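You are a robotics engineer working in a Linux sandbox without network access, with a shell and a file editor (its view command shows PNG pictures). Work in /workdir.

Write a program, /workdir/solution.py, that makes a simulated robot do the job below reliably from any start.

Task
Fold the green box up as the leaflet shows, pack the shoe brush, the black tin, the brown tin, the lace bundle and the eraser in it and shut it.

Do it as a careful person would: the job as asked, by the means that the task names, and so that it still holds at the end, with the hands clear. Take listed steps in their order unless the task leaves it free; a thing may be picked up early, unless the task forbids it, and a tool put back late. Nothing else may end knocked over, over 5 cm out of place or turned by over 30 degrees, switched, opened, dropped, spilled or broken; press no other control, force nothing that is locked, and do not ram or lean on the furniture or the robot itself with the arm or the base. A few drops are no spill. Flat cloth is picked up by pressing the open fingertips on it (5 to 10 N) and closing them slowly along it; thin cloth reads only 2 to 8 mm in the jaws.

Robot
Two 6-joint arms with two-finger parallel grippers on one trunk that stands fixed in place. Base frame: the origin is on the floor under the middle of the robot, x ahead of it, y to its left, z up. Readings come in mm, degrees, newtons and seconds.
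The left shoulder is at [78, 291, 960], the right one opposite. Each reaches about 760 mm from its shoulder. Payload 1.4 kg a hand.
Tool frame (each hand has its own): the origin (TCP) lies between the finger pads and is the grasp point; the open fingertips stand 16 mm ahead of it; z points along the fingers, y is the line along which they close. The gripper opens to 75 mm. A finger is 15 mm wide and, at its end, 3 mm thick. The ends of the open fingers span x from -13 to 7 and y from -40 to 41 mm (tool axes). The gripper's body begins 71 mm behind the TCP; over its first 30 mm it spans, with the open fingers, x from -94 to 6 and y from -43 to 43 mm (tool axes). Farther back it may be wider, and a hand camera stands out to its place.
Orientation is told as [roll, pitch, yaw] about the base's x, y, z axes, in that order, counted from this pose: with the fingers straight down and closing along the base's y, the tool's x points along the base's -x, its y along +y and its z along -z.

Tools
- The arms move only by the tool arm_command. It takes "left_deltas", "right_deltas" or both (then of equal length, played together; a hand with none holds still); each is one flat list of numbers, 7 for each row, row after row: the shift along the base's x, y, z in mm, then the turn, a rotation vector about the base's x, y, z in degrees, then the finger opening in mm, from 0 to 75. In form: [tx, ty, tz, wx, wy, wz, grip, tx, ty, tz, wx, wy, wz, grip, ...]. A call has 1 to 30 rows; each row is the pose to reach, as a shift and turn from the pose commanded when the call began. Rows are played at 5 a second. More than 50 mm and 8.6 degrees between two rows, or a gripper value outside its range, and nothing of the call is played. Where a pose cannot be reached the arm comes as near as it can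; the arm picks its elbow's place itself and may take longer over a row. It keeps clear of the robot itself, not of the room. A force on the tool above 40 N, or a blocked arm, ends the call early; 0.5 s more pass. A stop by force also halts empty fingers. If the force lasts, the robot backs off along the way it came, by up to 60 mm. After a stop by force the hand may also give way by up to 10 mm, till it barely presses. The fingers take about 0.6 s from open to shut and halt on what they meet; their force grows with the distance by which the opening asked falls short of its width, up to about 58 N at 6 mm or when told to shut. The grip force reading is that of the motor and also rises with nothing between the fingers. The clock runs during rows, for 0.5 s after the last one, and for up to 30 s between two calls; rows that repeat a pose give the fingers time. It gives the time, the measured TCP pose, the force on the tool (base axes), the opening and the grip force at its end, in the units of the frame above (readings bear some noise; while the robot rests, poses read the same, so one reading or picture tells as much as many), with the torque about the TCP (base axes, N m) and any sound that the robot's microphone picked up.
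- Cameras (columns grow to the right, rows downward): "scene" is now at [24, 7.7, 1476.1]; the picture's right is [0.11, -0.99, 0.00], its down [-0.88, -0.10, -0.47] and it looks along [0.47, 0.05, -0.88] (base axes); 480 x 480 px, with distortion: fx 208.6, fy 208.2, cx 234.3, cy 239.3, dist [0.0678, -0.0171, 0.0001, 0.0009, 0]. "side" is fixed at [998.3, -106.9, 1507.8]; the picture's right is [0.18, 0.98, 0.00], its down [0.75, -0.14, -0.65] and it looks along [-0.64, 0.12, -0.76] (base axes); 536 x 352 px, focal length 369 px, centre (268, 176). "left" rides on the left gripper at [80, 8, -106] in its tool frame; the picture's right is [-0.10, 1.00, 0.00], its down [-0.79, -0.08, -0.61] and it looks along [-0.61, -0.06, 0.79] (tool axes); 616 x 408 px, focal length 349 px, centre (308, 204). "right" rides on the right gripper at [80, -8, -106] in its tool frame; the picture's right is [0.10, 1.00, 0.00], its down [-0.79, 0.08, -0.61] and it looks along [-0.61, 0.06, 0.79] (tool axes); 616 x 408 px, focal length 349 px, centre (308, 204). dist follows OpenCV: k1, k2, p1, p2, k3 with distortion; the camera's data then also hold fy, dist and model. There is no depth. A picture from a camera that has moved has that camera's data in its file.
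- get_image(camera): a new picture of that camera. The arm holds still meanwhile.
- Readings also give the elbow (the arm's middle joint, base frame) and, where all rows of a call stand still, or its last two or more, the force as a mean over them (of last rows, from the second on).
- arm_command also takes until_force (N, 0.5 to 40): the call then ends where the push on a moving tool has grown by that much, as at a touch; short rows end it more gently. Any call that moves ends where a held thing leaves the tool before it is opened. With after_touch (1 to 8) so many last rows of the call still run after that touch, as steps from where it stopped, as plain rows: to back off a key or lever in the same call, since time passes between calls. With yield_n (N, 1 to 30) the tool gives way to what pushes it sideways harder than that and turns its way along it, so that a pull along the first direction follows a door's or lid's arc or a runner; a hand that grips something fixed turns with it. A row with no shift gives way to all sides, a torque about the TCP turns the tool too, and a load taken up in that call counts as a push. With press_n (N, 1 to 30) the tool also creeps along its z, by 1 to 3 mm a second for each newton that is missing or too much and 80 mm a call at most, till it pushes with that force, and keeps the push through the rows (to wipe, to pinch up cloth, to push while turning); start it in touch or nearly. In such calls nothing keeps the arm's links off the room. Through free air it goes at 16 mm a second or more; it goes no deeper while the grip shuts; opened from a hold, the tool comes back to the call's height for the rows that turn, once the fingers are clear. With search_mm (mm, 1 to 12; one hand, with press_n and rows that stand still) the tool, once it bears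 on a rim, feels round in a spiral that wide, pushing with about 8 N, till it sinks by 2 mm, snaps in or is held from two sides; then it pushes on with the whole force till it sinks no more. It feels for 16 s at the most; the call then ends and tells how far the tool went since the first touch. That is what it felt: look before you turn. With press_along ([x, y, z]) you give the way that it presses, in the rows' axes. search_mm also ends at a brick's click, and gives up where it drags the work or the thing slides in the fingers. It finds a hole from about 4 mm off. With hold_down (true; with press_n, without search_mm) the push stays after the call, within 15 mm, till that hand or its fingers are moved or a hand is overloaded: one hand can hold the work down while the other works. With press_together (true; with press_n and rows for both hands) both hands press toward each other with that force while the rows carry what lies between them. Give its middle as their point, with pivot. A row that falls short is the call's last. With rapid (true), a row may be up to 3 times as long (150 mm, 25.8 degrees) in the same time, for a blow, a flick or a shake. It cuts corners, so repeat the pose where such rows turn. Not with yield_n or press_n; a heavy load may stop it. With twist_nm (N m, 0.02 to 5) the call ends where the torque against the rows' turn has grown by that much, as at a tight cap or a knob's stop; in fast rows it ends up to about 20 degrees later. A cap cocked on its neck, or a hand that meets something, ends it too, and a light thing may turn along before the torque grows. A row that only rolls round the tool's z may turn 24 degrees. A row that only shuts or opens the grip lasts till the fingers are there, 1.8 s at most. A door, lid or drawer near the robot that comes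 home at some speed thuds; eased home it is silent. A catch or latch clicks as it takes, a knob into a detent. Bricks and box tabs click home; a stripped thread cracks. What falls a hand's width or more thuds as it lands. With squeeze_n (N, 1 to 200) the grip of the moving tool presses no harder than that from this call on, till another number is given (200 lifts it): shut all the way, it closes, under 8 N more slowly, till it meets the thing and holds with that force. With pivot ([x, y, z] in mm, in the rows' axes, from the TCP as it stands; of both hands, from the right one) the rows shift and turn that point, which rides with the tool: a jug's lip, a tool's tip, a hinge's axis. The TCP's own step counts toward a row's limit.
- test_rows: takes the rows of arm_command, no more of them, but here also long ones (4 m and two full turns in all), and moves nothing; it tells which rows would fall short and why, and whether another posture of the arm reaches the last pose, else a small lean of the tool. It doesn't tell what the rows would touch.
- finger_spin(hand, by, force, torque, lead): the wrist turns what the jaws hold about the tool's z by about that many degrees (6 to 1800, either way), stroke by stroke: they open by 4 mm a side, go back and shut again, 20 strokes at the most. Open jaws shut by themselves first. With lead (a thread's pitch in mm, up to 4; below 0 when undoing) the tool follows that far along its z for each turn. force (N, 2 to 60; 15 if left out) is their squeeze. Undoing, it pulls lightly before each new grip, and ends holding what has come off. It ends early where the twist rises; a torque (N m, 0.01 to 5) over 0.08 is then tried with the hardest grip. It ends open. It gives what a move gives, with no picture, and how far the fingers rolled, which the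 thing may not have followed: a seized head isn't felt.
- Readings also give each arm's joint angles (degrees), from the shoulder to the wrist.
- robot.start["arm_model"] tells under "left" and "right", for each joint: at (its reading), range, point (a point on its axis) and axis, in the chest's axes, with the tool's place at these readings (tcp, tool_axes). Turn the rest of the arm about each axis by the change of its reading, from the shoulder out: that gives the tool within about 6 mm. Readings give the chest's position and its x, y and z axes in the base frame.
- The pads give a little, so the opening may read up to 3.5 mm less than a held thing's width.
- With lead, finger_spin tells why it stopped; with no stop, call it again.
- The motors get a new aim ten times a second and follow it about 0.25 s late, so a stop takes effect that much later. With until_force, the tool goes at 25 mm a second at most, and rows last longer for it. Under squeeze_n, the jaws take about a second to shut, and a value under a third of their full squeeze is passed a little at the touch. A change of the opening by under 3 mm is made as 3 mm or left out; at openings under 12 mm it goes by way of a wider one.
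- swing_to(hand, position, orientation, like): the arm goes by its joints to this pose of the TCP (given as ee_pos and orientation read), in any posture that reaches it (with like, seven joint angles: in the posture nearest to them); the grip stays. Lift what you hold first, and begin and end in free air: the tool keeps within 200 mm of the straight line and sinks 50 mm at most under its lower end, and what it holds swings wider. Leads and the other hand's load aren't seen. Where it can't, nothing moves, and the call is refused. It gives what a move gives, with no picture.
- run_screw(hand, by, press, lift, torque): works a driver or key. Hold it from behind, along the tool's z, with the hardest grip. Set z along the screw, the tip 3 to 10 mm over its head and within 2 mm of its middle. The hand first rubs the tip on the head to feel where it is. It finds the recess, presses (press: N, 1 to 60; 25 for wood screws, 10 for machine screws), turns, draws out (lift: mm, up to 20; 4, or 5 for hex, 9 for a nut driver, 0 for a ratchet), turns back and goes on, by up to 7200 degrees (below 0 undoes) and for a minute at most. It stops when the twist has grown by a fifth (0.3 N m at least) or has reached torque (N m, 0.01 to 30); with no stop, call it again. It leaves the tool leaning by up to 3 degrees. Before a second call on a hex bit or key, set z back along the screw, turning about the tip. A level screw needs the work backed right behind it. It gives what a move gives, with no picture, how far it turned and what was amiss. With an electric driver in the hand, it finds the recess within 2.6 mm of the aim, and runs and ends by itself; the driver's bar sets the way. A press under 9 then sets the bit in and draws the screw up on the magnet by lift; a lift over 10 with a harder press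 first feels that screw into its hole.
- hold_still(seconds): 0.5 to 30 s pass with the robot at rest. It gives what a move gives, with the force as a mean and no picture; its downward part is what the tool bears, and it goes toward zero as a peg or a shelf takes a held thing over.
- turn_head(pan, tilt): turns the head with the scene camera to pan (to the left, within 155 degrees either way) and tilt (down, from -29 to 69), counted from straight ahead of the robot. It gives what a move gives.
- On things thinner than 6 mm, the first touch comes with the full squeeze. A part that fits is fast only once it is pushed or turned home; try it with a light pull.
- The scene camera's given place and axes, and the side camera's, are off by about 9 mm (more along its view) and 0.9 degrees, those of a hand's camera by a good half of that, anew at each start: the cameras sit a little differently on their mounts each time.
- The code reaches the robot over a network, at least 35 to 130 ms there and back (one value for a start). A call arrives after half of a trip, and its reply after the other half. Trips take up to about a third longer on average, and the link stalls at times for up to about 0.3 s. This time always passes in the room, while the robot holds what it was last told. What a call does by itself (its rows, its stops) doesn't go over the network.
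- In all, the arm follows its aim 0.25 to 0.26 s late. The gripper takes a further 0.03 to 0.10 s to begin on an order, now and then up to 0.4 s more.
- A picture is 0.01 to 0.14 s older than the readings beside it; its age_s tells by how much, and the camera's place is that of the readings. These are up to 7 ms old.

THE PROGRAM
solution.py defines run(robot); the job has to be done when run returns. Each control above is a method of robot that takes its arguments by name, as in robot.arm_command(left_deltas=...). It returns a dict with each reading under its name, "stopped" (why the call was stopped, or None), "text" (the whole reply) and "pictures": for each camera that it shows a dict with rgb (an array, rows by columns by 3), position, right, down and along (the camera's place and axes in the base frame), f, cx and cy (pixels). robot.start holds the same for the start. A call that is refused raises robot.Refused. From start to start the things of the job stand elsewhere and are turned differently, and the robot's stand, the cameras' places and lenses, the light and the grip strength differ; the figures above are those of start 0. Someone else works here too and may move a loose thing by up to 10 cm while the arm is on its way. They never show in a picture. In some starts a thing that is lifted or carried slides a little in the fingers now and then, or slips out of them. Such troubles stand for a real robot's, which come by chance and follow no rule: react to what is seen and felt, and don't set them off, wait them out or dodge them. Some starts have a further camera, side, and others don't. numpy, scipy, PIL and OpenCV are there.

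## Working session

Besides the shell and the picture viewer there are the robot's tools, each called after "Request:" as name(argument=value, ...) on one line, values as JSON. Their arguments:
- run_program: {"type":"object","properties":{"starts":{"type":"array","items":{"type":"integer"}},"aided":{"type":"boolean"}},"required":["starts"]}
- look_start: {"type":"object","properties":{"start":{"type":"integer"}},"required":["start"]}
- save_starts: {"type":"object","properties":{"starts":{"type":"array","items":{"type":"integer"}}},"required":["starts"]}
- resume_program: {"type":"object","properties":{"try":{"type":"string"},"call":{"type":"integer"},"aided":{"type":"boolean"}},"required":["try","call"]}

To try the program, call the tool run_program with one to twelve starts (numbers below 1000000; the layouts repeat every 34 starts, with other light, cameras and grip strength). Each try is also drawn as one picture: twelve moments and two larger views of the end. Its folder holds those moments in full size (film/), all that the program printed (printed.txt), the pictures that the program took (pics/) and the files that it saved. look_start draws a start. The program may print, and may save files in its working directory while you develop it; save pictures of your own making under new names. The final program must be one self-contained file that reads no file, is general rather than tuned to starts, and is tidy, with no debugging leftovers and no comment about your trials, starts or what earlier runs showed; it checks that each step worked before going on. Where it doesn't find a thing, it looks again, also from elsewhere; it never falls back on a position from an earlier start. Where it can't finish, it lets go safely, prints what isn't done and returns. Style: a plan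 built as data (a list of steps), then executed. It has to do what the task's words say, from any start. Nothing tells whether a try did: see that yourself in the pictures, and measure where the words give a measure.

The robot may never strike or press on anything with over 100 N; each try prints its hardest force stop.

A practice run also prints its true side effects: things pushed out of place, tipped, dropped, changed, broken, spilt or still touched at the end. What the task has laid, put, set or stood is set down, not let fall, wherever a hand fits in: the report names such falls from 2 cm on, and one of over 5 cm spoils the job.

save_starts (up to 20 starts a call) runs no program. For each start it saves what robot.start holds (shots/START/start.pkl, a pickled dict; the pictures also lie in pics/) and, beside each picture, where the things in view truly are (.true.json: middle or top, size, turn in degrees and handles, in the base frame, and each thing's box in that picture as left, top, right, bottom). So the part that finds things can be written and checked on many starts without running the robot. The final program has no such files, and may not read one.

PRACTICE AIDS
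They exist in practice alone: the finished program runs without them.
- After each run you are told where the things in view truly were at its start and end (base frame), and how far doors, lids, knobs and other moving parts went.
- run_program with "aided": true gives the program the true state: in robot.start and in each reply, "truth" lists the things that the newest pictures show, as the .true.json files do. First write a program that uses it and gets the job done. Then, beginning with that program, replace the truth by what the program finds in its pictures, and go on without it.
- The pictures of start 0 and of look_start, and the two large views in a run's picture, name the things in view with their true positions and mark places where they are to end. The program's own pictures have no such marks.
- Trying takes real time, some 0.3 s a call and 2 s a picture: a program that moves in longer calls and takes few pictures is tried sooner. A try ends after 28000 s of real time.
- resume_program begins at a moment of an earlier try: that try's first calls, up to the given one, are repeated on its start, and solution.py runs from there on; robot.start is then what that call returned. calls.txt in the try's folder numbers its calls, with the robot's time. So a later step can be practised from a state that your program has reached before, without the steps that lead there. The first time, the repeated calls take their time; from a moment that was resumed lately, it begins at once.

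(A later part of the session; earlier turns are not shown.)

```bash
cd /workdir; cat src/a_geometry.py src/b_arm.py src/c_box.py
```

```text
import contextlib
import functools
import itertools
import re

import cv2
import numpy as np
from scipy.interpolate import interp1d
from scipy.ndimage import map_coordinates
from scipy.optimize import least_squares
from scipy.spatial.distance import cdist
from scipy.spatial.transform import Rotation

# Lengths are in mm, angles in degrees, forces in N and moments in N m.
X, Y, Z = np.eye(3)
TABLE = 740.0


class Trouble(Exception):
    """A step cannot be done as things stand."""


def sin(a):
    return np.sin(np.radians(a))


def cos(a):
    return np.cos(np.radians(a))


def atan2(y, x):
    return np.degrees(np.arctan2(y, x))


def wrap(a):
    return (a + 180) % 360 - 180


def norm(v):
    return np.linalg.norm(v, axis=-1)


def unit(v):
    v = np.asarray(v, float)
    return v / np.maximum(norm(v), 1e-9)[..., None]


def dot(a, b):
    return (a * b).sum(-1)


def rot(w):
    """Rotation matrices of rotation vectors."""
    return Rotation.from_rotvec(np.array(w, float), degrees=True).as_matrix()


def yawed(a):
    """Rotation matrices about the vertical."""
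    c, s, o = cos(a), sin(a), np.zeros_like(a)
    return np.stack([c, -s, o, s, c, o, o, o, o + 1], -1).reshape(*np.shape(a), 3, 3)


def rotvec(R):
    return Rotation.from_matrix(R).as_rotvec(degrees=True)


def apply(R, v):
    return (R @ np.asarray(v, float)[..., None])[..., 0]


def spread(a, b, step):
    """From a to b, both included, in steps of at most this size."""
    return np.linspace(a, b, int(np.ceil(abs(b - a) / step)) + 1)


def attitude(fingers, camera):
    """The tool's axes with the fingers pointing one way and the camera's side turned toward another."""
    z = unit(fingers)
    x = unit(camera - z * dot(z, np.asarray(camera, float))[..., None])
    return np.stack([x, np.cross(z, x), z], -1)


def leaning(lean, toward, roll):
    """Fingers down with the camera's side at azimuth roll, then tipped to point toward an azimuth."""
    return rot(lean * np.array([sin(toward), -cos(toward), 0])) @ attitude(-Z, np.array([cos(roll), sin(roll), 0]))
# ---------------------------------------------------------------- the arms

SOFTNESS = np.array([.716, .716, .716, 5.2, 5.2, 5.2])   # a joint's give, degrees per N m
FLEX = np.array([.05, .05, .03, .3, .3, .1])             # give that the motors do not read
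PLAY = np.array([0, 0, 0, .15, .15, .3])
TIP = np.array([0, 0, 16.])
# Balls that cover the hand (x, y, z, radius); a finger's y counts from its pad.
FINGER_BALLS = np.array([[0, 1, 11, 6], [-3, 2, 0, 9], [-4, 4, -15, 11], [-23, 3, -15, 10], [-3, 10, -35, 12],
                         [-48, 5, -35, 12], [-3, 17, -57, 12], [-45, 16, -57, 15], [-85, 17, -57, 13]], float)
BODY_BALLS = np.array([[-12, 24, -86, 16], [-12, -24, -86, 16], [-78, 20, -86, 18], [-78, -20, -86, 18],
                       [-44, 0, -120, 29], [-44, 0, -155, 31], [88, 0, -120, 17], [55, 0, -118, 9], [22, 0, -118, 9]], float)
RADII = np.r_[np.repeat(FINGER_BALLS[:, 3], 2), BODY_BALLS[:, 3], 29, 31, 31, 48, 41, 36, 36, 40, 55, 40, 40, 40]


def hand_balls(p, R, grip):
    grip = np.broadcast_to(grip, p.shape[:-1])[..., None, None]
    sides = np.tile([[1, 1, 1], [1, -1, 1]], (len(FINGER_BALLS), 1))
    fingers = (np.repeat(FINGER_BALLS[:, :3], 2, 0) + grip / 2 * Y) * sides
    return p[..., None, :] + np.concatenate([fingers, BODY_BALLS[:, :3] + 0 * grip], -2) @ np.swapaxes(R, -1, -2)


class Arm:
    """Kinematics of one arm in the angles azimuth, shoulder, elbow, wrist pitch, wrist swing and roll.

    The motors' readings differ from the true angles; `errors` holds the joints' offsets (0:6), the shift of
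    the arm's foot (6:9), of its camera (9:12), the camera's turn (12:15), and extra flex and play (15:27).
    """

    def __init__(self, name, start):
        model, used = start["arm_model"][name], [0, 1, 3, 4, 5, 6]
        origin, axes = np.array(start["chest position"]), np.array(start["chest axes"])
        point, axis = np.array(model["point"])[used] @ axes + origin, np.array(model["axis"])[used] @ axes
        tcp, R = model["tcp"] @ axes + origin, rot(rotvec((model["tool_axes"] @ axes).T))
        wrist = point[5] + R[:, 2] * dot(point[4] - point[5], R[:, 2])
        self.name = name
        self.foot = np.r_[point[0, :2], point[1, 2]]
        self.lengths = norm(np.diff([self.foot, *point[1:4], wrist], axis=0))
        self.wrist = (wrist - tcp) @ R
        now = self.angles(tcp, R)
        sign = np.sign(dot(self.chain(now)[3], axis))[:, None]
        spans = np.array(model["range"])[used] - np.array(model["at"])[used, None]
        self.low, self.high = np.sort(now[:, None] + sign * spans).T
        self.errors = np.zeros(27)

    def chain(self, a):
        """The tool's place and axes, and a point and the axis of each joint."""
        o = np.zeros_like(a[..., 0])
        out, across = np.stack([cos(a[..., 0]), sin(a[..., 0]), o], -1), np.stack([-sin(a[..., 0]), cos(a[..., 0]), o], -1)
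        points, pitch = [self.foot + 0 * out, self.foot + self.lengths[0] * out], o
        for i in (1, 2, 3):
            pitch = pitch + a[..., i]
            link = cos(pitch)[..., None] * out - sin(pitch)[..., None] * Z
            points.append(points[-1] + self.lengths[i] * link)
        swing = sin(pitch)[..., None] * out + cos(pitch)[..., None] * Z
        z = cos(a[..., 4:5]) * link + sin(a[..., 4:5]) * across
        side = cos(a[..., 4:5]) * across - sin(a[..., 4:5]) * link
        c, s = cos(a[..., 5:]), sin(a[..., 5:])
        R = np.stack([s * side - c * swing, c * side + s * swing, z], -1)
        return (points[4] - R @ self.wrist, R, np.stack(points + points[-1:], -2),
                np.stack([Z + 0 * out, across, across, across, swing, z], -2))

    def angles(self, p, R):
        """The angles for a pose of the tool, NaN where it is too far."""
        w, z = p + R @ self.wrist - self.foot, R[..., 2]
        azimuth = atan2(w[..., 1], w[..., 0])
        o = np.zeros_like(azimuth)
        out, across = np.stack([cos(azimuth), sin(azimuth), o], -1), np.stack([-sin(azimuth), cos(azimuth), o], -1)
        swing, pitch = np.degrees(np.arcsin(np.clip(dot(z, across), -1, 1))), atan2(-z[..., 2], dot(z, out))
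        offset, upper, fore, link = self.lengths
        r, down = dot(w, out) - offset - link * cos(pitch), -w[..., 2] - link * sin(pitch)
        bend = (r * r + down * down - upper ** 2 - fore ** 2) / (2 * upper * fore)
        elbow = np.degrees(np.arccos(np.where(abs(bend) < 1, bend, np.nan)))
        shoulder = atan2(down, r) - atan2(fore * sin(elbow), upper + fore * cos(elbow))
        along = cos(pitch)[..., None] * out - sin(pitch)[..., None] * Z
        side = cos(swing)[..., None] * across - sin(swing)[..., None] * along
        roll = atan2(dot(R[..., 1], np.cross(along, across)), dot(R[..., 1], side))
        return np.stack([azimuth, shoulder, elbow, wrap(pitch - shoulder - elbow), swing, roll], -1)

    def torques(self, a, wrench):
        """The joint torques with which the tool exerts a force and a moment about the TCP."""
        p, _, points, axes = self.chain(a)
        return dot(axes, np.cross((p[..., None, :] - points) / 1000, wrench[..., None, :3]) + wrench[..., None, 3:])

    def weight(self, a):
        """The torques of the arm's own weight."""
        p, R, points, axes = self.chain(a)
        masses = [(1.5, 1, points[..., 1:3, :].mean(-2)), (1., 2, points[..., 2:4, :].mean(-2)),
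                  (.9, 3, points[..., 4, :]), (.7, 5, p + R @ np.array([-40, 0, -100.]))]
        return sum(dot(axes, np.cross(c[..., None, :] - points, -.0098 * m * Z)) * (np.arange(6) <= last)
                   for m, last, c in masses)

    def misreading(self, a, errors=None, weight=None):
        """The true angles less those that are read."""
        e, t = self.errors if errors is None else errors, self.weight(a) if weight is None else weight
        return e[:6] + (FLEX + e[15:21]) * t + (PLAY + e[21:]) * np.tanh(10 * t)

    def solve(self, p, R):
        """The true angles that truly put the tool there."""
        return self.angles(p - self.errors[6:9], R)

    def pose(self, a):
        p, R = self.chain(a)[:2]
        return p + self.errors[6:9], R

    def aim(self, a, torques=0):
        """The angles to command for true angles while the joints push with these torques."""
        return a - self.misreading(a) + (SOFTNESS + FLEX) * torques

    def room(self, a):
        """Degrees left to the nearest end of a joint, or to the stretched elbow."""
        left = np.minimum(np.minimum(a - self.low, self.high - a).min(-1), a[..., 2] - 15)
        return np.nan_to_num(left, nan=-99)

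    def slack(self, a, aim):
        """How many mm farther the command could lie off the arm before the arm counts as blocked."""
        return np.minimum(140 - norm(self.chain(aim)[0] - self.chain(a - self.misreading(a))[0]),
                          6 * (14.4 - abs(aim - a + self.misreading(a)).max(-1)))

    def balls(self, a, grip):
        """The middles of the balls that cover the hand and the arm; RADII go with them."""
        p, R, points, axes = self.chain(a)
        shoulder, elbow, fore, wrist = (points[..., i, :] for i in (1, 2, 3, 4))
        link, swing = unit(wrist - fore), axes[..., 4, :]
        bow = np.cross(axes[..., 3, :], unit(elbow - fore))
        links = [wrist + 38 * swing, wrist + 73 * swing + 3 * link, wrist + 70 * swing - 22 * link, fore + 8 * link,
                 *(fore + (elbow - fore) * t + bow * b for t, b in ((.1, 15), (.3, 25), (.5, 30), (.7, 32), (.95, 25))),
                 *(elbow + (shoulder - elbow) * t for t in (.25, .5, .75))]
        return np.concatenate([hand_balls(p, R, grip), np.stack(links, -2)], -2) + self.errors[6:9]
# ---------------------------------------------------------------- the box

CARD = 3.0


def rectangle(u, v0, v1):
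    return [(-u, v0), (u, v0), (u, v1), (-u, v1)]


def blank():
    """Each panel of the flat blank: its parent, the way out from its crease, the crease's distance, its outline.

    u runs from the base's middle to the right side, v to the lid. Folding the base tips the box onto its back.
    """
    tabs = [(-95.5, -203.3), (-73, -203.3), (-72, -206.3), (-41, -206.3), (-40, -203.3)]
    panels = {
        "base": (None, -Y, -91.5, rectangle(101.5, -91.5, 91.5)),
        "front": ("base", -Y, 91.5, rectangle(101.5, -144.5, -91.5)),
        "top": ("front", -Y, 144.5, [(-98.3, -151.5), (98.3, -151.5), (101.5, -144.5), (-101.5, -144.5)]),
        "inner": ("top", -Y, 151.5, tabs + [(-u, v) for u, v in tabs[::-1]] + [(98.3, -151.5), (-98.3, -151.5)]),
        "back": ("base", Y, 91.5, rectangle(101.5, 91.5, 144.5)),
        "lid": ("back", Y, 144.5, rectangle(97, 144.5, 317.5)),
        "tuck": ("lid", Y, 317.5, [(-92, 317.5), (92, 317.5), (80, 362), (-80, 362)]),
    }
    ear = np.array([(104.5, 88), (152.3, 88), (152.3, 129), (143, 148), (104.5, 148)])
    wing = np.array([(97, 150), (106, 152.5), (113, 157), (124, 169), (132, 181.5), (141.7, 200), (141.7, 293.5),
                     (97, 310.5)])
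    for side, s in (("left", -1), ("right", 1)):
        panels[side] = ("base", s * X, 101.5, np.array([(101.5, -88), (154.4, -88), (154.4, 88), (101.5, 88)]) * [s, 1])
        panels[side + " front ear"] = (side, -Y, 88, ear * [s, -1])
        panels[side + " back ear"] = (side, Y, 88, ear * [s, 1])
        panels[side + " wing"] = ("lid", s * X, 97, wing * [s, 1])
    return {name: (*p[:3], np.c_[p[3], np.zeros(len(p[3]))]) for name, p in panels.items()}


PANELS = blank()
EDGES = {name: np.concatenate([np.linspace(a, b, int(norm(b - a) / 40) + 1, endpoint=False)
                               for a, b in zip(p[3], np.roll(p[3], -1, 0))]) for name, p in PANELS.items()}


class Box:
    """Where the box stands and how far each crease is folded."""

    def __init__(self, x, y, yaw, folds=()):
        self.x, self.y, self.yaw = self.where = np.array([x, y, yaw], float)
        self.folds = {**dict.fromkeys(PANELS, 0.), **dict(folds)}
        self.R, self.origin = rot(yaw * Z), np.array([x, y, TABLE])
        self.frames = {None: (self.R, self.origin + CARD / 2 * Z)}
        for name, (parent, out, distance, _) in PANELS.items():
            R, t = self.frames[parent]
            turned = R @ rot(np.cross(out, Z) * self.folds[name])
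            self.frames[name] = turned, t + (R - turned) @ out * distance

    def folded(self, folds):
        return Box(self.x, self.y, self.yaw, {**self.folds, **folds})

    def place(self, point):
        """A point given in u, v and the height over the table."""
        return self.origin + apply(self.R, point)

    def on(self, name, point):
        """Where a point of the flat blank is now; its third value counts inward from the card's middle."""
        R, t = self.frames[name]
        return t + apply(R, point)

    def rim(self):
        """Points along the edges of all panels."""
        return np.concatenate([self.on(name, points) for name, points in EDGES.items()])

    def carried(self, points, places):
        """Where these points would be if the box stood at each of the places (x, y, yaw)."""
        turn = yawed(places[:, 2] - self.yaw)
        return (points - self.origin) @ turn.swapaxes(1, 2) + (places * [1, 1, 0] + TABLE * Z)[:, None]

    def blocks(self, without=()):
        """The panels as obstacles."""
        spans = {name: (p[3].min(0), p[3].max(0)) for name, p in PANELS.items() if name not in without}
        return [(self.on(name, (a + b) / 2), self.frames[name][0], (b - a + CARD * Z) / 2) for name, (a, b) in spans.items()]
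```

```bash
cd /workdir; cat src/d_motion.py
```

```text
# ---------------------------------------------------------------- moving

BEAM = (np.array([42, 0, 847.]), np.eye(3), np.array([122, 440, 48.]))   # the robot's own cross beam
COLUMN = (np.array([0, 0, 700.]), np.eye(3), np.array([85, 85, 100.]))
TABLETOP = (np.array([400, 0, TABLE - 500]), np.eye(3), np.array([900, 900, 500.]))
FINGERS = 2 * len(FINGER_BALLS)


def distances(points, blocks):
    """The distance from each point to the nearest block."""
    middles, axes, halves = (np.array(part) for part in zip(*blocks))
    local = (points @ np.concatenate(axes, 1)).reshape(*points.shape[:-1], len(blocks), 3) - np.einsum("bi,bij->bj", middles, axes)
    return norm(np.maximum(abs(local) - halves, 0)).min(-1)


def gaps(balls, blocks):
    return distances(balls, blocks) - RADII[:balls.shape[-2]]


def between(balls, others):
    """The distance from each pose of one arm to the nearest of the other arm's poses."""
    b = others.reshape(-1, 3)
    nearest = [(cdist(part.reshape(-1, 3), b) - np.resize(RADII, len(b))).min(-1).reshape(len(part), len(RADII))
               for part in np.array_split(balls, len(balls) // 100 + 1)]
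    return (np.concatenate(nearest) - RADII).min(-1)


def way(p, R, grip, force=(0, 0, 0), tip=TIP, moment=(0, 0, 0)):
    """A waypoint: the tool's point tip is at p and exerts a force and a moment there."""
    lever = R @ tip
    return p - lever, R, grip, np.r_[force, moment + np.cross(lever / 1000, force)]


class Hand(Arm):
    """An arm with what it was last told and what it last read."""

    def __init__(self, name, start):
        super().__init__(name, start)
        self.friction = np.array([.2, .5, .5, .45, .35, .3])   # how far a joint stays behind its command
        self.grip, self.wrench, self.heading = start[name + "_grip_width"], np.zeros(6), np.zeros(6)
        self.note(start)
        self.let_be()

    def note(self, reply):
        R = Rotation.from_euler("xyz", reply[self.name + "_orientation"], degrees=True).as_matrix() * [-1, 1, -1]
        self.read = self.angles(np.array(reply[self.name + "_ee_pos"]), R)
        self.opening = reply[self.name + "_grip_width"]

    def let_be(self):
        """Take the pose that is read as the one commanded."""
        self.command, self.wrench, self.heading = self.read, np.zeros(6), np.zeros(6)
        self.target = self.actual()

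    def actual(self):
        """The true angles now."""
        load = self.command - self.read
        load = (load - np.clip(load, -self.friction, self.friction)) / SOFTNESS
        return self.read + self.misreading(self.read) - FLEX * load

    def at(self, tip=TIP):
        p, R = self.pose(self.actual())
        return p + R @ tip

    def line(self, waypoints, step=30, turn=6.):
        """The rows (angles, opening, wrench) that lead straight through the waypoints."""
        rows, (p0, R0), grip0, wrench0 = [], self.pose(self.target), self.grip, self.wrench
        for p, R, grip, wrench in waypoints:
            w = rotvec(R @ R0.T)
            n = int(max(norm(p - p0) / step, norm(w) / turn, norm((wrench - wrench0)[:3]) / 3.1) + 1)
            t = np.arange(1, n + 1)[:, None] / n
            rows += zip(self.solve(p0 + (p - p0) * t, rot(w * t) @ R0), grip0 + (grip - grip0) * t[:, 0],
                        wrench0 + (wrench - wrench0) * t)
            p0, R0, grip0, wrench0 = p, R, grip, wrench
        if min(self.room(row[0]) for row in rows) < -1:
            raise Trouble(f"the {self.name} hand cannot reach that")
        return rows

    def commands(self, rows):
        """The angles to command for these rows, with the joints' give and friction allowed for."""
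        out = []
        for a, self.grip, self.wrench in rows:
            self.heading = np.clip(self.heading + (a - self.target) / .15, -1, 1)
            self.target = a
            aim = self.aim(a, self.torques(a, self.wrench)) + self.friction * self.heading
            out.append(np.r_[np.clip(aim, self.low + .3, self.high - .3), self.grip])
        return out


class Body:
    """Both arms, and the way to the robot."""

    def __init__(self, robot):
        self.robot, self.reply = robot, robot.start
        self.hands = self.left, self.right = Hand("left", robot.start), Hand("right", robot.start)
        self.furniture = [BEAM]

    def other(self, hand):
        return self.right if hand is self.left else self.left

    def play(self, tracks, carrying=False, **options):
        """Play rows for one hand or both. Card that comes and goes between open fingers is no reason to stop."""
        count = max(map(len, tracks.values()))
        commands = np.array([h.commands(tracks[h] + tracks[h][-1:] * (count - len(tracks[h]))) if h in tracks
                             else [np.r_[h.command, h.grip]] * count for h in self.hands])
        while commands.size:
            commands = np.concatenate([[[np.r_[h.command, c[0, 6]]] for h, c in zip(self.hands, commands)], commands], 1)
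            poses = [h.chain(c[:, :6])[:2] for h, c in zip(self.hands, commands)]
            sizes = np.max([np.maximum(norm(np.diff(p, axis=0)) / 46, norm(rotvec(R[1:] @ R[:-1].swapaxes(1, 2))) / 8)
                            for p, R in poses], 0)
            times = np.concatenate([[0]] + [i + np.linspace(0, 1, int(size) + 2)[1:] for i, size in enumerate(sizes)])
            commands = interp1d(range(commands.shape[1]), commands, axis=1)(times)
            deltas = {}
            for hand, c in zip(self.hands, commands[:, :31]):
                p, R = hand.chain(c[:, :6])[:2]
                deltas[hand.name + "_deltas"] = np.c_[p - p[0], rotvec(R @ R[0].T), np.clip(c[:, 6], 0, 75)][1:].ravel().tolist()
                hand.command = c[-1, :6]
            self.reply = self.robot.arm_command(**deltas, **options)
            stopped = self.reply["stopped"] or ""
            short = [line for line in self.reply["text"].split("\n") if "out of reach" in line]
            for hand in self.hands:
                hand.note(self.reply)
            if "left the tool" in stopped and not carrying and not short:
                for hand in self.hands:
                    hand.command = hand.read
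                row = re.search(r"row (\d+)", stopped)
                commands = commands[:, min(int(row[1]) if row else 30, 30, len(times) - 1):]
            elif stopped or short:
                for hand in self.hands:
                    hand.let_be()
                raise Trouble(f"a move was cut short: {stopped or short[0]}")
            else:
                commands = commands[:, 31:]

    def move(self, ways, step=30, turn=6., rest=1, **options):
        """Move one hand or both straight through their waypoints."""
        tracks = {hand: hand.line(waypoints, step, turn) for hand, waypoints in ways.items()}
        self.play({hand: rows + rows[-1:] * rest for hand, rows in tracks.items()}, **options)

    def clearance(self, hand, a, grip, blocks, others=None):
        """How far an arm in these postures stays from the furniture, the table, the blocks and the other arm."""
        balls = hand.balls(a, grip)
        free = gaps(balls, self.furniture + [TABLETOP] + blocks).min(-1)
        return free if others is None else np.minimum(free, between(balls, others) - 10)

    def travel(self, hand, goal, grip, blocks):
        """Go through free air to a posture, by the shortest of many detours that keeps clear of everything."""
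        other, start = self.other(hand), hand.target
        others, width = other.balls(other.actual(), other.opening), max(grip, hand.opening)
        weights = np.array([1, 1, 1, .8, .7, .6])

        def raised(a, height):
            p, R = hand.pose(a)
            return hand.solve(p + height * Z, R)

        def through(stops):
            legs = [np.linspace(a, b, int(abs((b - a) * weights).max() / 3) + 2)[1:] for a, b in zip(stops, stops[1:])]
            return np.concatenate(legs)

        random = np.random.default_rng(0)
        ends = self.clearance(hand, np.array([start, goal]), width, blocks, others)
        routes = [[start, goal]] + [[start, raised(start, a), raised(goal, b), goal]
                                    for a, b in itertools.product((0, 40, 90, 160, 240), repeat=2)]
        detours = (start + goal) / 2 + random.normal(size=(120, 6)) * [35, 25, 25, 20, 20, 20] - [0, 15, 0, 0, 0, 0]
        routes += [[start, raised(start, random.uniform(0, 120)), a, raised(goal, random.uniform(0, 120)), goal] for a in detours]
        routes = [np.array(r) for r in routes if hand.room(np.array(r)[1:]).min() > 0]
        best, best_margin = None, -8
        for route in sorted(routes, key=lambda r: abs(np.diff(r, axis=0) * weights).max(1).sum()):
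            path = through(route)
            gone = np.arange(1, len(path) + 1)
            wanted = np.minimum(np.minimum(ends[0] + 3 * gone - 4, ends[1] + 3 * gone[::-1] - 4), 30)
            margin = (self.clearance(hand, path, width, blocks, others) - wanted).min()
            if margin > best_margin:
                best, best_margin = path, margin
            if margin >= 0:
                break
        if best is None:
            raise Trouble(f"no clear way for the {hand.name} hand")
        path = list(best[:-1][1::2]) + [goal, goal]
        self.play({hand: [(a, grip, np.zeros(6)) for a in path]})
        if (abs(hand.command - hand.read) > hand.friction + .4).any():
            hand.command = hand.read + .6 * hand.friction * hand.heading
            self.play({hand: [(goal, grip, np.zeros(6))] * 2})
```

```bash
cd /workdir; cat src/f_folding.py
```

```text
# ---------------------------------------------------------------- folding with two hands

def rim():
    """Points along the edges of one finger whose pad lies at y = 0."""
    edges = [[(6.5, 2.3, 16), (6.5, 6, -2), (6.5, 13, -25), (6.5, 25, -52)], [(6.5, 0, 16), (6.5, 0, -52)],
             [(-6, 2.3, 16), (-64, 6, -42), (-94, 25, -52)], [(-6, 0, 16), (-64, 0, -42), (-94, 0, -52)]]
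    return np.concatenate([np.linspace(a, b, int(norm(np.subtract(b, a)) / 1.5)) for e in edges for a, b in zip(e, e[1:])])


RIM = rim()


def fingers(grip):
    return np.r_[RIM + grip / 2 * Y, (RIM + grip / 2 * Y) * [1, -1, 1]]


def lowest(R, points):
    """The middle of those points of the tool that would touch a table first."""
    height = points @ R[2]
    return points[height < height.min() + .3].mean(0)


PRESSES = np.array([leaning(lean, toward, roll) for lean in (0, 15, 28, 40)
                    for toward in range(0, 360, 30 if lean else 360) for roll in range(0, 360, 30)])
PRESS_TIPS = np.array([lowest(R, fingers(0)) for R in PRESSES])


def pressing(box, hold, force=(0, 0, 0), height=0):
    """The waypoint at which shut fingers press on a spot of the box, or hover over it."""
    spot, turn = hold
    return way(box.place(spot) + height * Z, PRESSES[turn], 0, force, PRESS_TIPS[turn])


def resistance(box, name, angle):
    """The moment with which a crease, at rest as in this box, resists being bent to an angle."""
    _, out, _, outline = PANELS[name]
    rest = max(box.folds[name], 0)
    before = rest / .55 + 9
    yielding = np.interp(max(angle, before), [0, 20, 50, 65, 100, 130], [0, 1.7, 1.8, 1.6, 1.15, .95]) / 1000
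    return np.ptp(outline @ np.cross(out, Z)) * yielding * np.clip((angle - rest) / (before - rest), 0, 1)


def crease(box, name):
    """A point on a panel's crease and the axis about which it folds."""
    _, out, distance, _ = PANELS[name]
    return box.on(name, out * distance), box.frames[name][0] @ np.cross(out, Z)


def folding_force(box, name, point, moment):
    """The least force at a point that has this moment about a crease."""
    origin, axis = crease(box, name)
    sweep = np.cross(axis, point - origin)
    return 1000 * moment * sweep / dot(sweep, sweep)


def meeting(box, name, p, R, points, heading):
    """The fingertip comes toward p along a heading: where it first touches the panel, and with which of its points."""
    axes, origin = box.frames[name]
    outline = PANELS[name][3]
    start = p + (points - points[points[:, 2] > 15.9].mean(0)) @ R.T
    sides = np.array([outline.min(0) - CARD / 2 * Z, outline.max(0) + CARD / 2 * Z])
    crossings = (sides[:, None] - (start - origin) @ axes) / (heading @ axes + 1e-9)
    enter, leave = crossings.min(0).max(1), crossings.max(0).min(1)
    enter[enter > leave] = np.inf
    if enter.min() == np.inf:
        raise Trouble(f"the fingers would miss the {name}")
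    first = enter < enter.min() + .4
    return start[first].mean(0) + enter.min() * heading, points[first].mean(0)


class Move:
    """One way to do a stroke: waypoints for a hand in named parts, the box at each, and the panels it may touch."""

    def __init__(self, touches, cost=0., note=""):
        self.touches, self.cost, self.note = touches, cost, note
        self.ways, self.boxes, self.parts, self.tips = [], [], {}, {}
        self.held = 999   # the other hand holds the box for so many waypoints

    def add(self, part, box, p, R, grip, force=(0, 0, 0), tip=TIP, moment=(0, 0, 0)):
        self.ways.append(way(p, R, grip, force, tip, moment))
        self.boxes.append(box)
        self.parts.setdefault(part, []).append(self.ways[-1])
        self.tips[part] = tip

    def keys(self):
        """The waypoints that matter for planning: those that lie apart, and those with the greatest forces."""
        p, R, grip, wrench = (np.array(part) for part in zip(*self.ways))
        marks, kept = np.c_[p, 120 * R[:, :, 0], 120 * R[:, :, 2], 5 * wrench[:, :3]], [0]
        while (far := cdist(marks, marks[kept]).min(1)).max() > 22:
            kept.append(far.argmax())
        self.kept = kept = np.array(sorted({*kept, norm(wrench[:, :3]).argmax()}))
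        return p[kept], R[kept], grip[kept], wrench[kept], [self.boxes[i] for i in kept]

    def fit(self):
        """How much room the box leaves to the hand."""
        room = []
        for p, R, grip, _, box in zip(*self.keys):
            raised = [block for block in box.blocks(self.touches) if block[0][2] > TABLE + 5] + [BEAM]
            room += [gaps(hand_balls(p, R, grip), box.blocks() + [TABLETOP])[FINGERS:].min() + 5,
                     3 * distances(p + fingers(grip)[::3] @ R.T, raised[:-1] or [COLUMN]).min()]
        return min(room)

    def swept(self, hand):
        return hand.balls(hand.solve(*self.keys[:2]), self.keys[2])

    def elsewhere(self, places):
        """The key waypoints if the box stood at each of these places (x, y, yaw), or at one for each waypoint."""
        (p, R, grip, wrench, _), box = self.keys, self.boxes[0]
        places = places.reshape(len(places), -1, 3)
        turn = yawed(places[..., 2] - box.yaw)
        return (apply(turn, p - box.origin) + places * [1, 1, 0] + TABLE * Z, turn @ R, grip,
                np.concatenate([apply(turn, wrench[:, :3]), apply(turn, wrench[:, 3:])], -1))


class Folder:
    """Chooses which hand works and how the other one holds the box down, and brings both there."""

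    hold = None

    def rate(self, hand, move, places):
        """How much room a move leaves to a hand's arm, in mm, with the box at each place; and the arm's postures."""
        p, R, grip, wrench = move.elsewhere(places)
        a = hand.solve(p, R)
        free = 3 * hand.room(a).min(1) - 999 * (abs(np.diff(a, axis=1)).max((1, 2)) > 100)
        good = free > 3
        if good.any():
            aim = hand.aim(a[good], hand.torques(a[good], wrench[good]))
            free[good] = np.min([3 * hand.room(a[good]), 3 * hand.room(aim), 3 * hand.slack(a[good], aim) + 8,
                                 gaps(hand.balls(a[good], grip), self.furniture).min(-1) - 5,
                                 gaps(hand.balls(aim, grip) - hand.errors[6:9], [BEAM]).min(-1) + 5], (0, 2))
        return np.minimum(free, min(move.fit, 30) if free.max() > 0 else 0) - move.cost, a

    def holds(self, hand, spots, force, boxes):
        """The ways to press with shut fingers on one of these spots of the box, wherever these boxes stand."""
        which, turn = np.divmod(np.arange(len(spots) * len(PRESSES)), len(PRESSES))
        free, swept = np.full(len(which), 30.), np.zeros((len(which), 0, len(RADII), 3))
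        for _, group in itertools.groupby(boxes, lambda box: (box.x, box.y, box.yaw)):
            group = list(group)
            raised = [b for box in group for b in box.blocks() if b[0][2] > TABLE + 4] + [BEAM]
            R, lever = PRESSES[turn], apply(PRESSES, PRESS_TIPS)[turn]
            p = group[0].place(spots)[which] - lever
            a = hand.solve(p, R)
            free = np.minimum(free, 3 * np.minimum(hand.room(a), hand.room(hand.solve(p + 30 * Z, R))))
            which, turn, free, swept, a, lever = (part[free > 8] for part in (which, turn, free, swept, a, lever))
            aim, plain = (hand.aim(a, hand.torques(a, np.c_[np.tile(f, (len(a), 1)), np.cross(lever / 1000, f)]))
                          for f in (force, force * Z))
            balls, aimed = hand.balls(a, 0.), hand.balls(aim, 0.) - hand.errors[6:9]
            free = np.min([free, gaps(balls, self.furniture).min(-1) - 5, gaps(aimed, [BEAM]).min(-1) + 5,
                           3 * hand.room(aim), 3 * hand.slack(a, np.array([aim, plain])).min(0), gaps(balls, raised)[:, 4:].min(-1) + 8,
                           gaps(balls, [TABLETOP])[:, FINGERS:].min(-1)], 0)
            swept = np.concatenate([swept, np.stack([balls, aimed, hand.balls(plain, 0.)], 1)], 1)
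            which, turn, free, swept, a = (part[free > 3] for part in (which, turn, free, swept, a))
        return free - .01 * abs(a - hand.target).max(1, initial=0), swept, np.array(spots, float)[which], turn

    def choose(self, moves, place, spots=None, press=0):
        """With the box at a place: the best score, its hand and move, and with spots the other hand's hold."""
        places = np.array([place], float)
        rated = [(*self.rate(hand, move, places), hand, move) for move in moves for hand in self.hands]
        best, known = (0, None, None, None), {}
        for (score,), (a,), hand, move in sorted(rated, key=lambda r: -r[0][0])[:12]:
            if score <= best[0] + 1:
                break
            p, _, grip, wrench = move.elsewhere(places)
            boxes = [Box(*(b.where + place - move.boxes[0].where), b.folds) for b in move.keys[4]]
            swept, hold = hand.balls(a, grip), None
            score = min(score, min(gaps(b, box.blocks())[-12:].min() for b, box in zip(swept, boxes)) - 5 - move.cost)
            if spots is not None:
                held = sum(move.kept < move.held)
                p, wrench, grip, a, swept, boxes = p[0, :held], wrench[0, :held], grip[:held], a[:held], swept[:held], boxes[:held]
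                other, forces = self.other(hand), wrench[:, :3] * [1, 1, 0]
                if other not in known:
                    known[other] = self.holds(other, spots, -press * Z - .7 * forces[norm(forces).argmax()], boxes[::-2])
                room, balls, spot, turn = known[other]
                twist = abs(np.cross((p - boxes[0].place(spot)[:, None]) / 1000, forces)[..., 2] + wrench[:, 5]).max(1)
                scores = np.minimum(np.minimum(room, 75 - 100 * twist) - move.cost, score + .001 * room)
                good = scores > best[0]
                if not good.any():
                    continue
                aimed = hand.balls(hand.aim(a, hand.torques(a, wrench)), grip)
                for k, these in enumerate((swept, aimed, aimed)):
                    good = scores > best[0]
                    scores[good] = np.minimum(scores[good], between(balls[good, k], these) - 10 - move.cost)
                score, hold = scores.max(), (spot[scores.argmax()], turn[scores.argmax()])
            if score > best[0]:
                best = score, hand, move, hold
        return best

    def space(self, boxes, places):
        """How far the box in these shapes stays from everything else, and within the table, at each place."""
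        box = boxes[0]
        free = distances(box.carried(np.concatenate([b.rim() for b in boxes]), places), self.furniture + [COLUMN]).min(1)
        inward, edge = self.table_edge
        return np.minimum(free, box.carried(box.on("base", [(0, 0, 0)]), places)[:, 0, :2] @ inward - edge - 70)

    def places(self, box):
        """The places to which the box can be slid in a straight line."""
        here, random, found = box.where, np.random.default_rng(0), [box.where[None]]
        least = min(self.space([box], here[None])[0] - 1, 6)
        while len(found) < 40 and sum(map(len, found)) < 500:
            places = here + random.uniform(-1, 1, (1000, 3)) * [180, 220, 80]
            for share, needed in ((1, 8), (.5, least), (.25, least), (.75, least)):
                places = places[self.space([box], here + share * (places - here)) > needed]
            found.append(places)
        return np.concatenate(found)[:500]

    def survey(self, moves, spots=None, press=0):
        """The best score with its place, among those to which the box can be slid."""
        box = self.box
        places = self.places(box)
        effort = norm((places - [box.x, box.y, box.yaw]) * [1, 1, 3]) / 60
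        room = self.space(moves[0].boxes[::6], places)
        bounds = np.min([np.max([self.rate(hand, move, places)[0] for move in moves for hand in self.hands], 0), 2 * room], 0) - effort
        best = 0, None
        for _ in range(40):
            i = bounds.argmax()
            if bounds[i] < best[0] + 2:
                break
            score = min(self.choose(moves, places[i], spots, press)[0] - effort[i], bounds[i])
            best = max(best, (score, places[i]), key=lambda pair: pair[0])
            near = np.exp(-(norm((places - places[i]) * [1, 1, 3]) / 35) ** 2)
            bounds -= near * (bounds[i] - score + 1)
            bounds[i] = 0
        return best

    def make_way(self, hand, swept, boxes):
        """Take an idle hand out of the way of the other arm's postures and of the box in these shapes."""
        (p, R), side = hand.pose(hand.target), 1 if hand is self.left else -1
        home = unit((hand.foot - p) * [1, 1, 0])
        goals = [hand.solve(p + up * Z + back * home, R) for up, back in ((0, 0), (50, 40), (100, 90), (180, 60), (180, 180))]
        goals += [np.array([side * azimuth, -100, 95, 85, 0, 0.]) for azimuth in (15, -15, 45)]
        blocks = [block for box in boxes for block in box.blocks()]
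        for i, goal in enumerate(goals):
            if hand.room(goal) > 1 and self.clearance(hand, goal[None], hand.opening, blocks, swept)[0] > 20:
                with contextlib.suppress(Trouble):
                    return i and self.travel(hand, goal, hand.grip, self.box.blocks())
        raise Trouble(f"the {hand.name} hand cannot make way")

    def park(self, hand):
        side = 1 if hand is self.left else -1
        self.travel(hand, np.array([side * 15, -100, 95, 85, 0, 0.]), hand.grip, self.box.blocks())

    def reach(self, hand, waypoint):
        """Go through free air to a waypoint; the other hand makes way where it has to."""
        goal = hand.solve(*waypoint[:2])
        try:
            self.travel(hand, goal, waypoint[2], self.box.blocks())
        except Trouble:
            if self.other(hand).wrench.any():
                raise
            self.park(self.other(hand))
            self.travel(hand, goal, waypoint[2], self.box.blocks())

    def begin(self, moves, spots=None, press=0):
        """Choose a move, bring its hand to the first waypoint and press the box down with the other hand."""
        score, hand, move, hold = self.choose(moves, (self.box.x, self.box.y, self.box.yaw), spots, press)
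        if hand is None:
            raise Trouble("the hands find no room to work")
        print("   plan", round(score, 1), hand.name, move.note, hold)
        self.make_way(self.other(hand), move.swept(hand), move.keys[4])
        self.reach(hand, move.ways[0])
        if hold:
            other = self.other(hand)
            self.travel(other, other.solve(*pressing(self.box, hold, height=30)[:2]), 0, self.box.blocks())
            self.press({other: hold}, press)
            self.hold = other, hold, press
        return hand, move

    def press(self, holds, force):
        self.move({hand: [pressing(self.box, hold, height=5)] for hand, hold in holds.items()}, step=12)
        self.move({hand: [pressing(self.box, hold, -f * Z) for f in (3, force)] for hand, hold in holds.items()}, step=3)

    def lift_off(self, holds):
        self.move({hand: [pressing(self.box, hold, height=h) for h in (0, 30)] for hand, hold in holds.items()}, step=12)

    def work(self, hand, waypoints, step=8, shift=0, rest=1):
        """Move a hand while the one that holds the box pushes back against it."""
        rows = hand.line([(p + shift, *more) for p, *more in waypoints], step)
        tracks = {hand: rows + rows[-1:] * rest}
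        if self.hold:
            other, hold, press = self.hold
            tracks[other] = [(other.target, 0, pressing(self.box, hold, -press * Z - wrench[:3] * [.7, .7, 0])[3])
                             for _, _, wrench in tracks[hand]]
        self.play(tracks)

    def unhold(self):
        (hand, hold, _), self.hold = self.hold, None
        self.lift_off({hand: hold})

    def slide(self, x, y, yaw):
        """Slide the box over the table with a fingertip of each hand."""
        box = self.box
        change = np.array([x - box.x, y - box.y, wrap(yaw - box.yaw)])
        count = int(max(norm(change[:2]) / 10, abs(change[2]) / 3)) + 2
        boxes = [Box(*([box.x, box.y, box.yaw] + change * t), box.folds) for t in np.linspace(0, 1, count)]
        spots = [(u, v, CARD) for u in (-60, 60) for v in (-55, 60)]
        spots += [(u, v, CARD) for u in (-60, 60) for v, name in ((-175, "front"), (120, "back"), (180, "back"), (250, "back"))
                  if box.folds[name] < 2]
        (room, balls, spot, turn), (room2, balls2, spot2, turn2) = (
            self.holds(hand, spots, -10 * Z + 4 * unit(change * [1, 1, 0]), [boxes[0], boxes[count // 2], boxes[-1]])
            for hand in self.hands)
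        best = 3, None
        for i in np.random.default_rng(0).permutation(len(room))[:60 if len(room2) else 0]:
            apart = np.min([between(balls2[:, k], balls[i, k]) for k in range(9)], 0)
            scores = np.minimum(np.minimum(room2, apart - 10), room[i]) * np.minimum(norm(spot2 - spot[i]) / 320, 1) ** 2
            if scores.max() > best[0]:
                best = scores.max(), {self.left: (spot[i], turn[i]), self.right: (spot2[scores.argmax()], turn2[scores.argmax()])}
        holds = best[1]
        if not holds:
            raise Trouble("the hands cannot slide the box there")
        for hand, hold in holds.items():
            self.reach(hand, pressing(box, hold, height=30))
        self.press(holds, 10)
        drags = {hand: 5 * unit(boxes[-1].place(hold[0]) - boxes[-2].place(hold[0])) for hand, hold in holds.items()}
        self.move({hand: [pressing(b, hold, -10 * Z + 5 * unit(b.place(hold[0]) - a.place(hold[0])))
                          for a, b in zip(boxes, boxes[1:])] for hand, hold in holds.items()}, step=12, rest=2)
        self.box = boxes[-1]
        for _ in range(4):
            lags = {hand: (self.box.place(spot) - hand.at(PRESS_TIPS[turn])) * [1, 1, 0] for hand, (spot, turn) in holds.items()}

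            if max(map(norm, lags.values())) < 4:
                break
            drags = {hand: drags[hand] + unit(lag) * min(.2 * norm(lag), 2) for hand, lag in lags.items()}
            self.move({hand: [pressing(self.box, hold, drags[hand] - 10 * Z)] for hand, hold in holds.items()}, rest=2)
        self.lift_off(holds)
```

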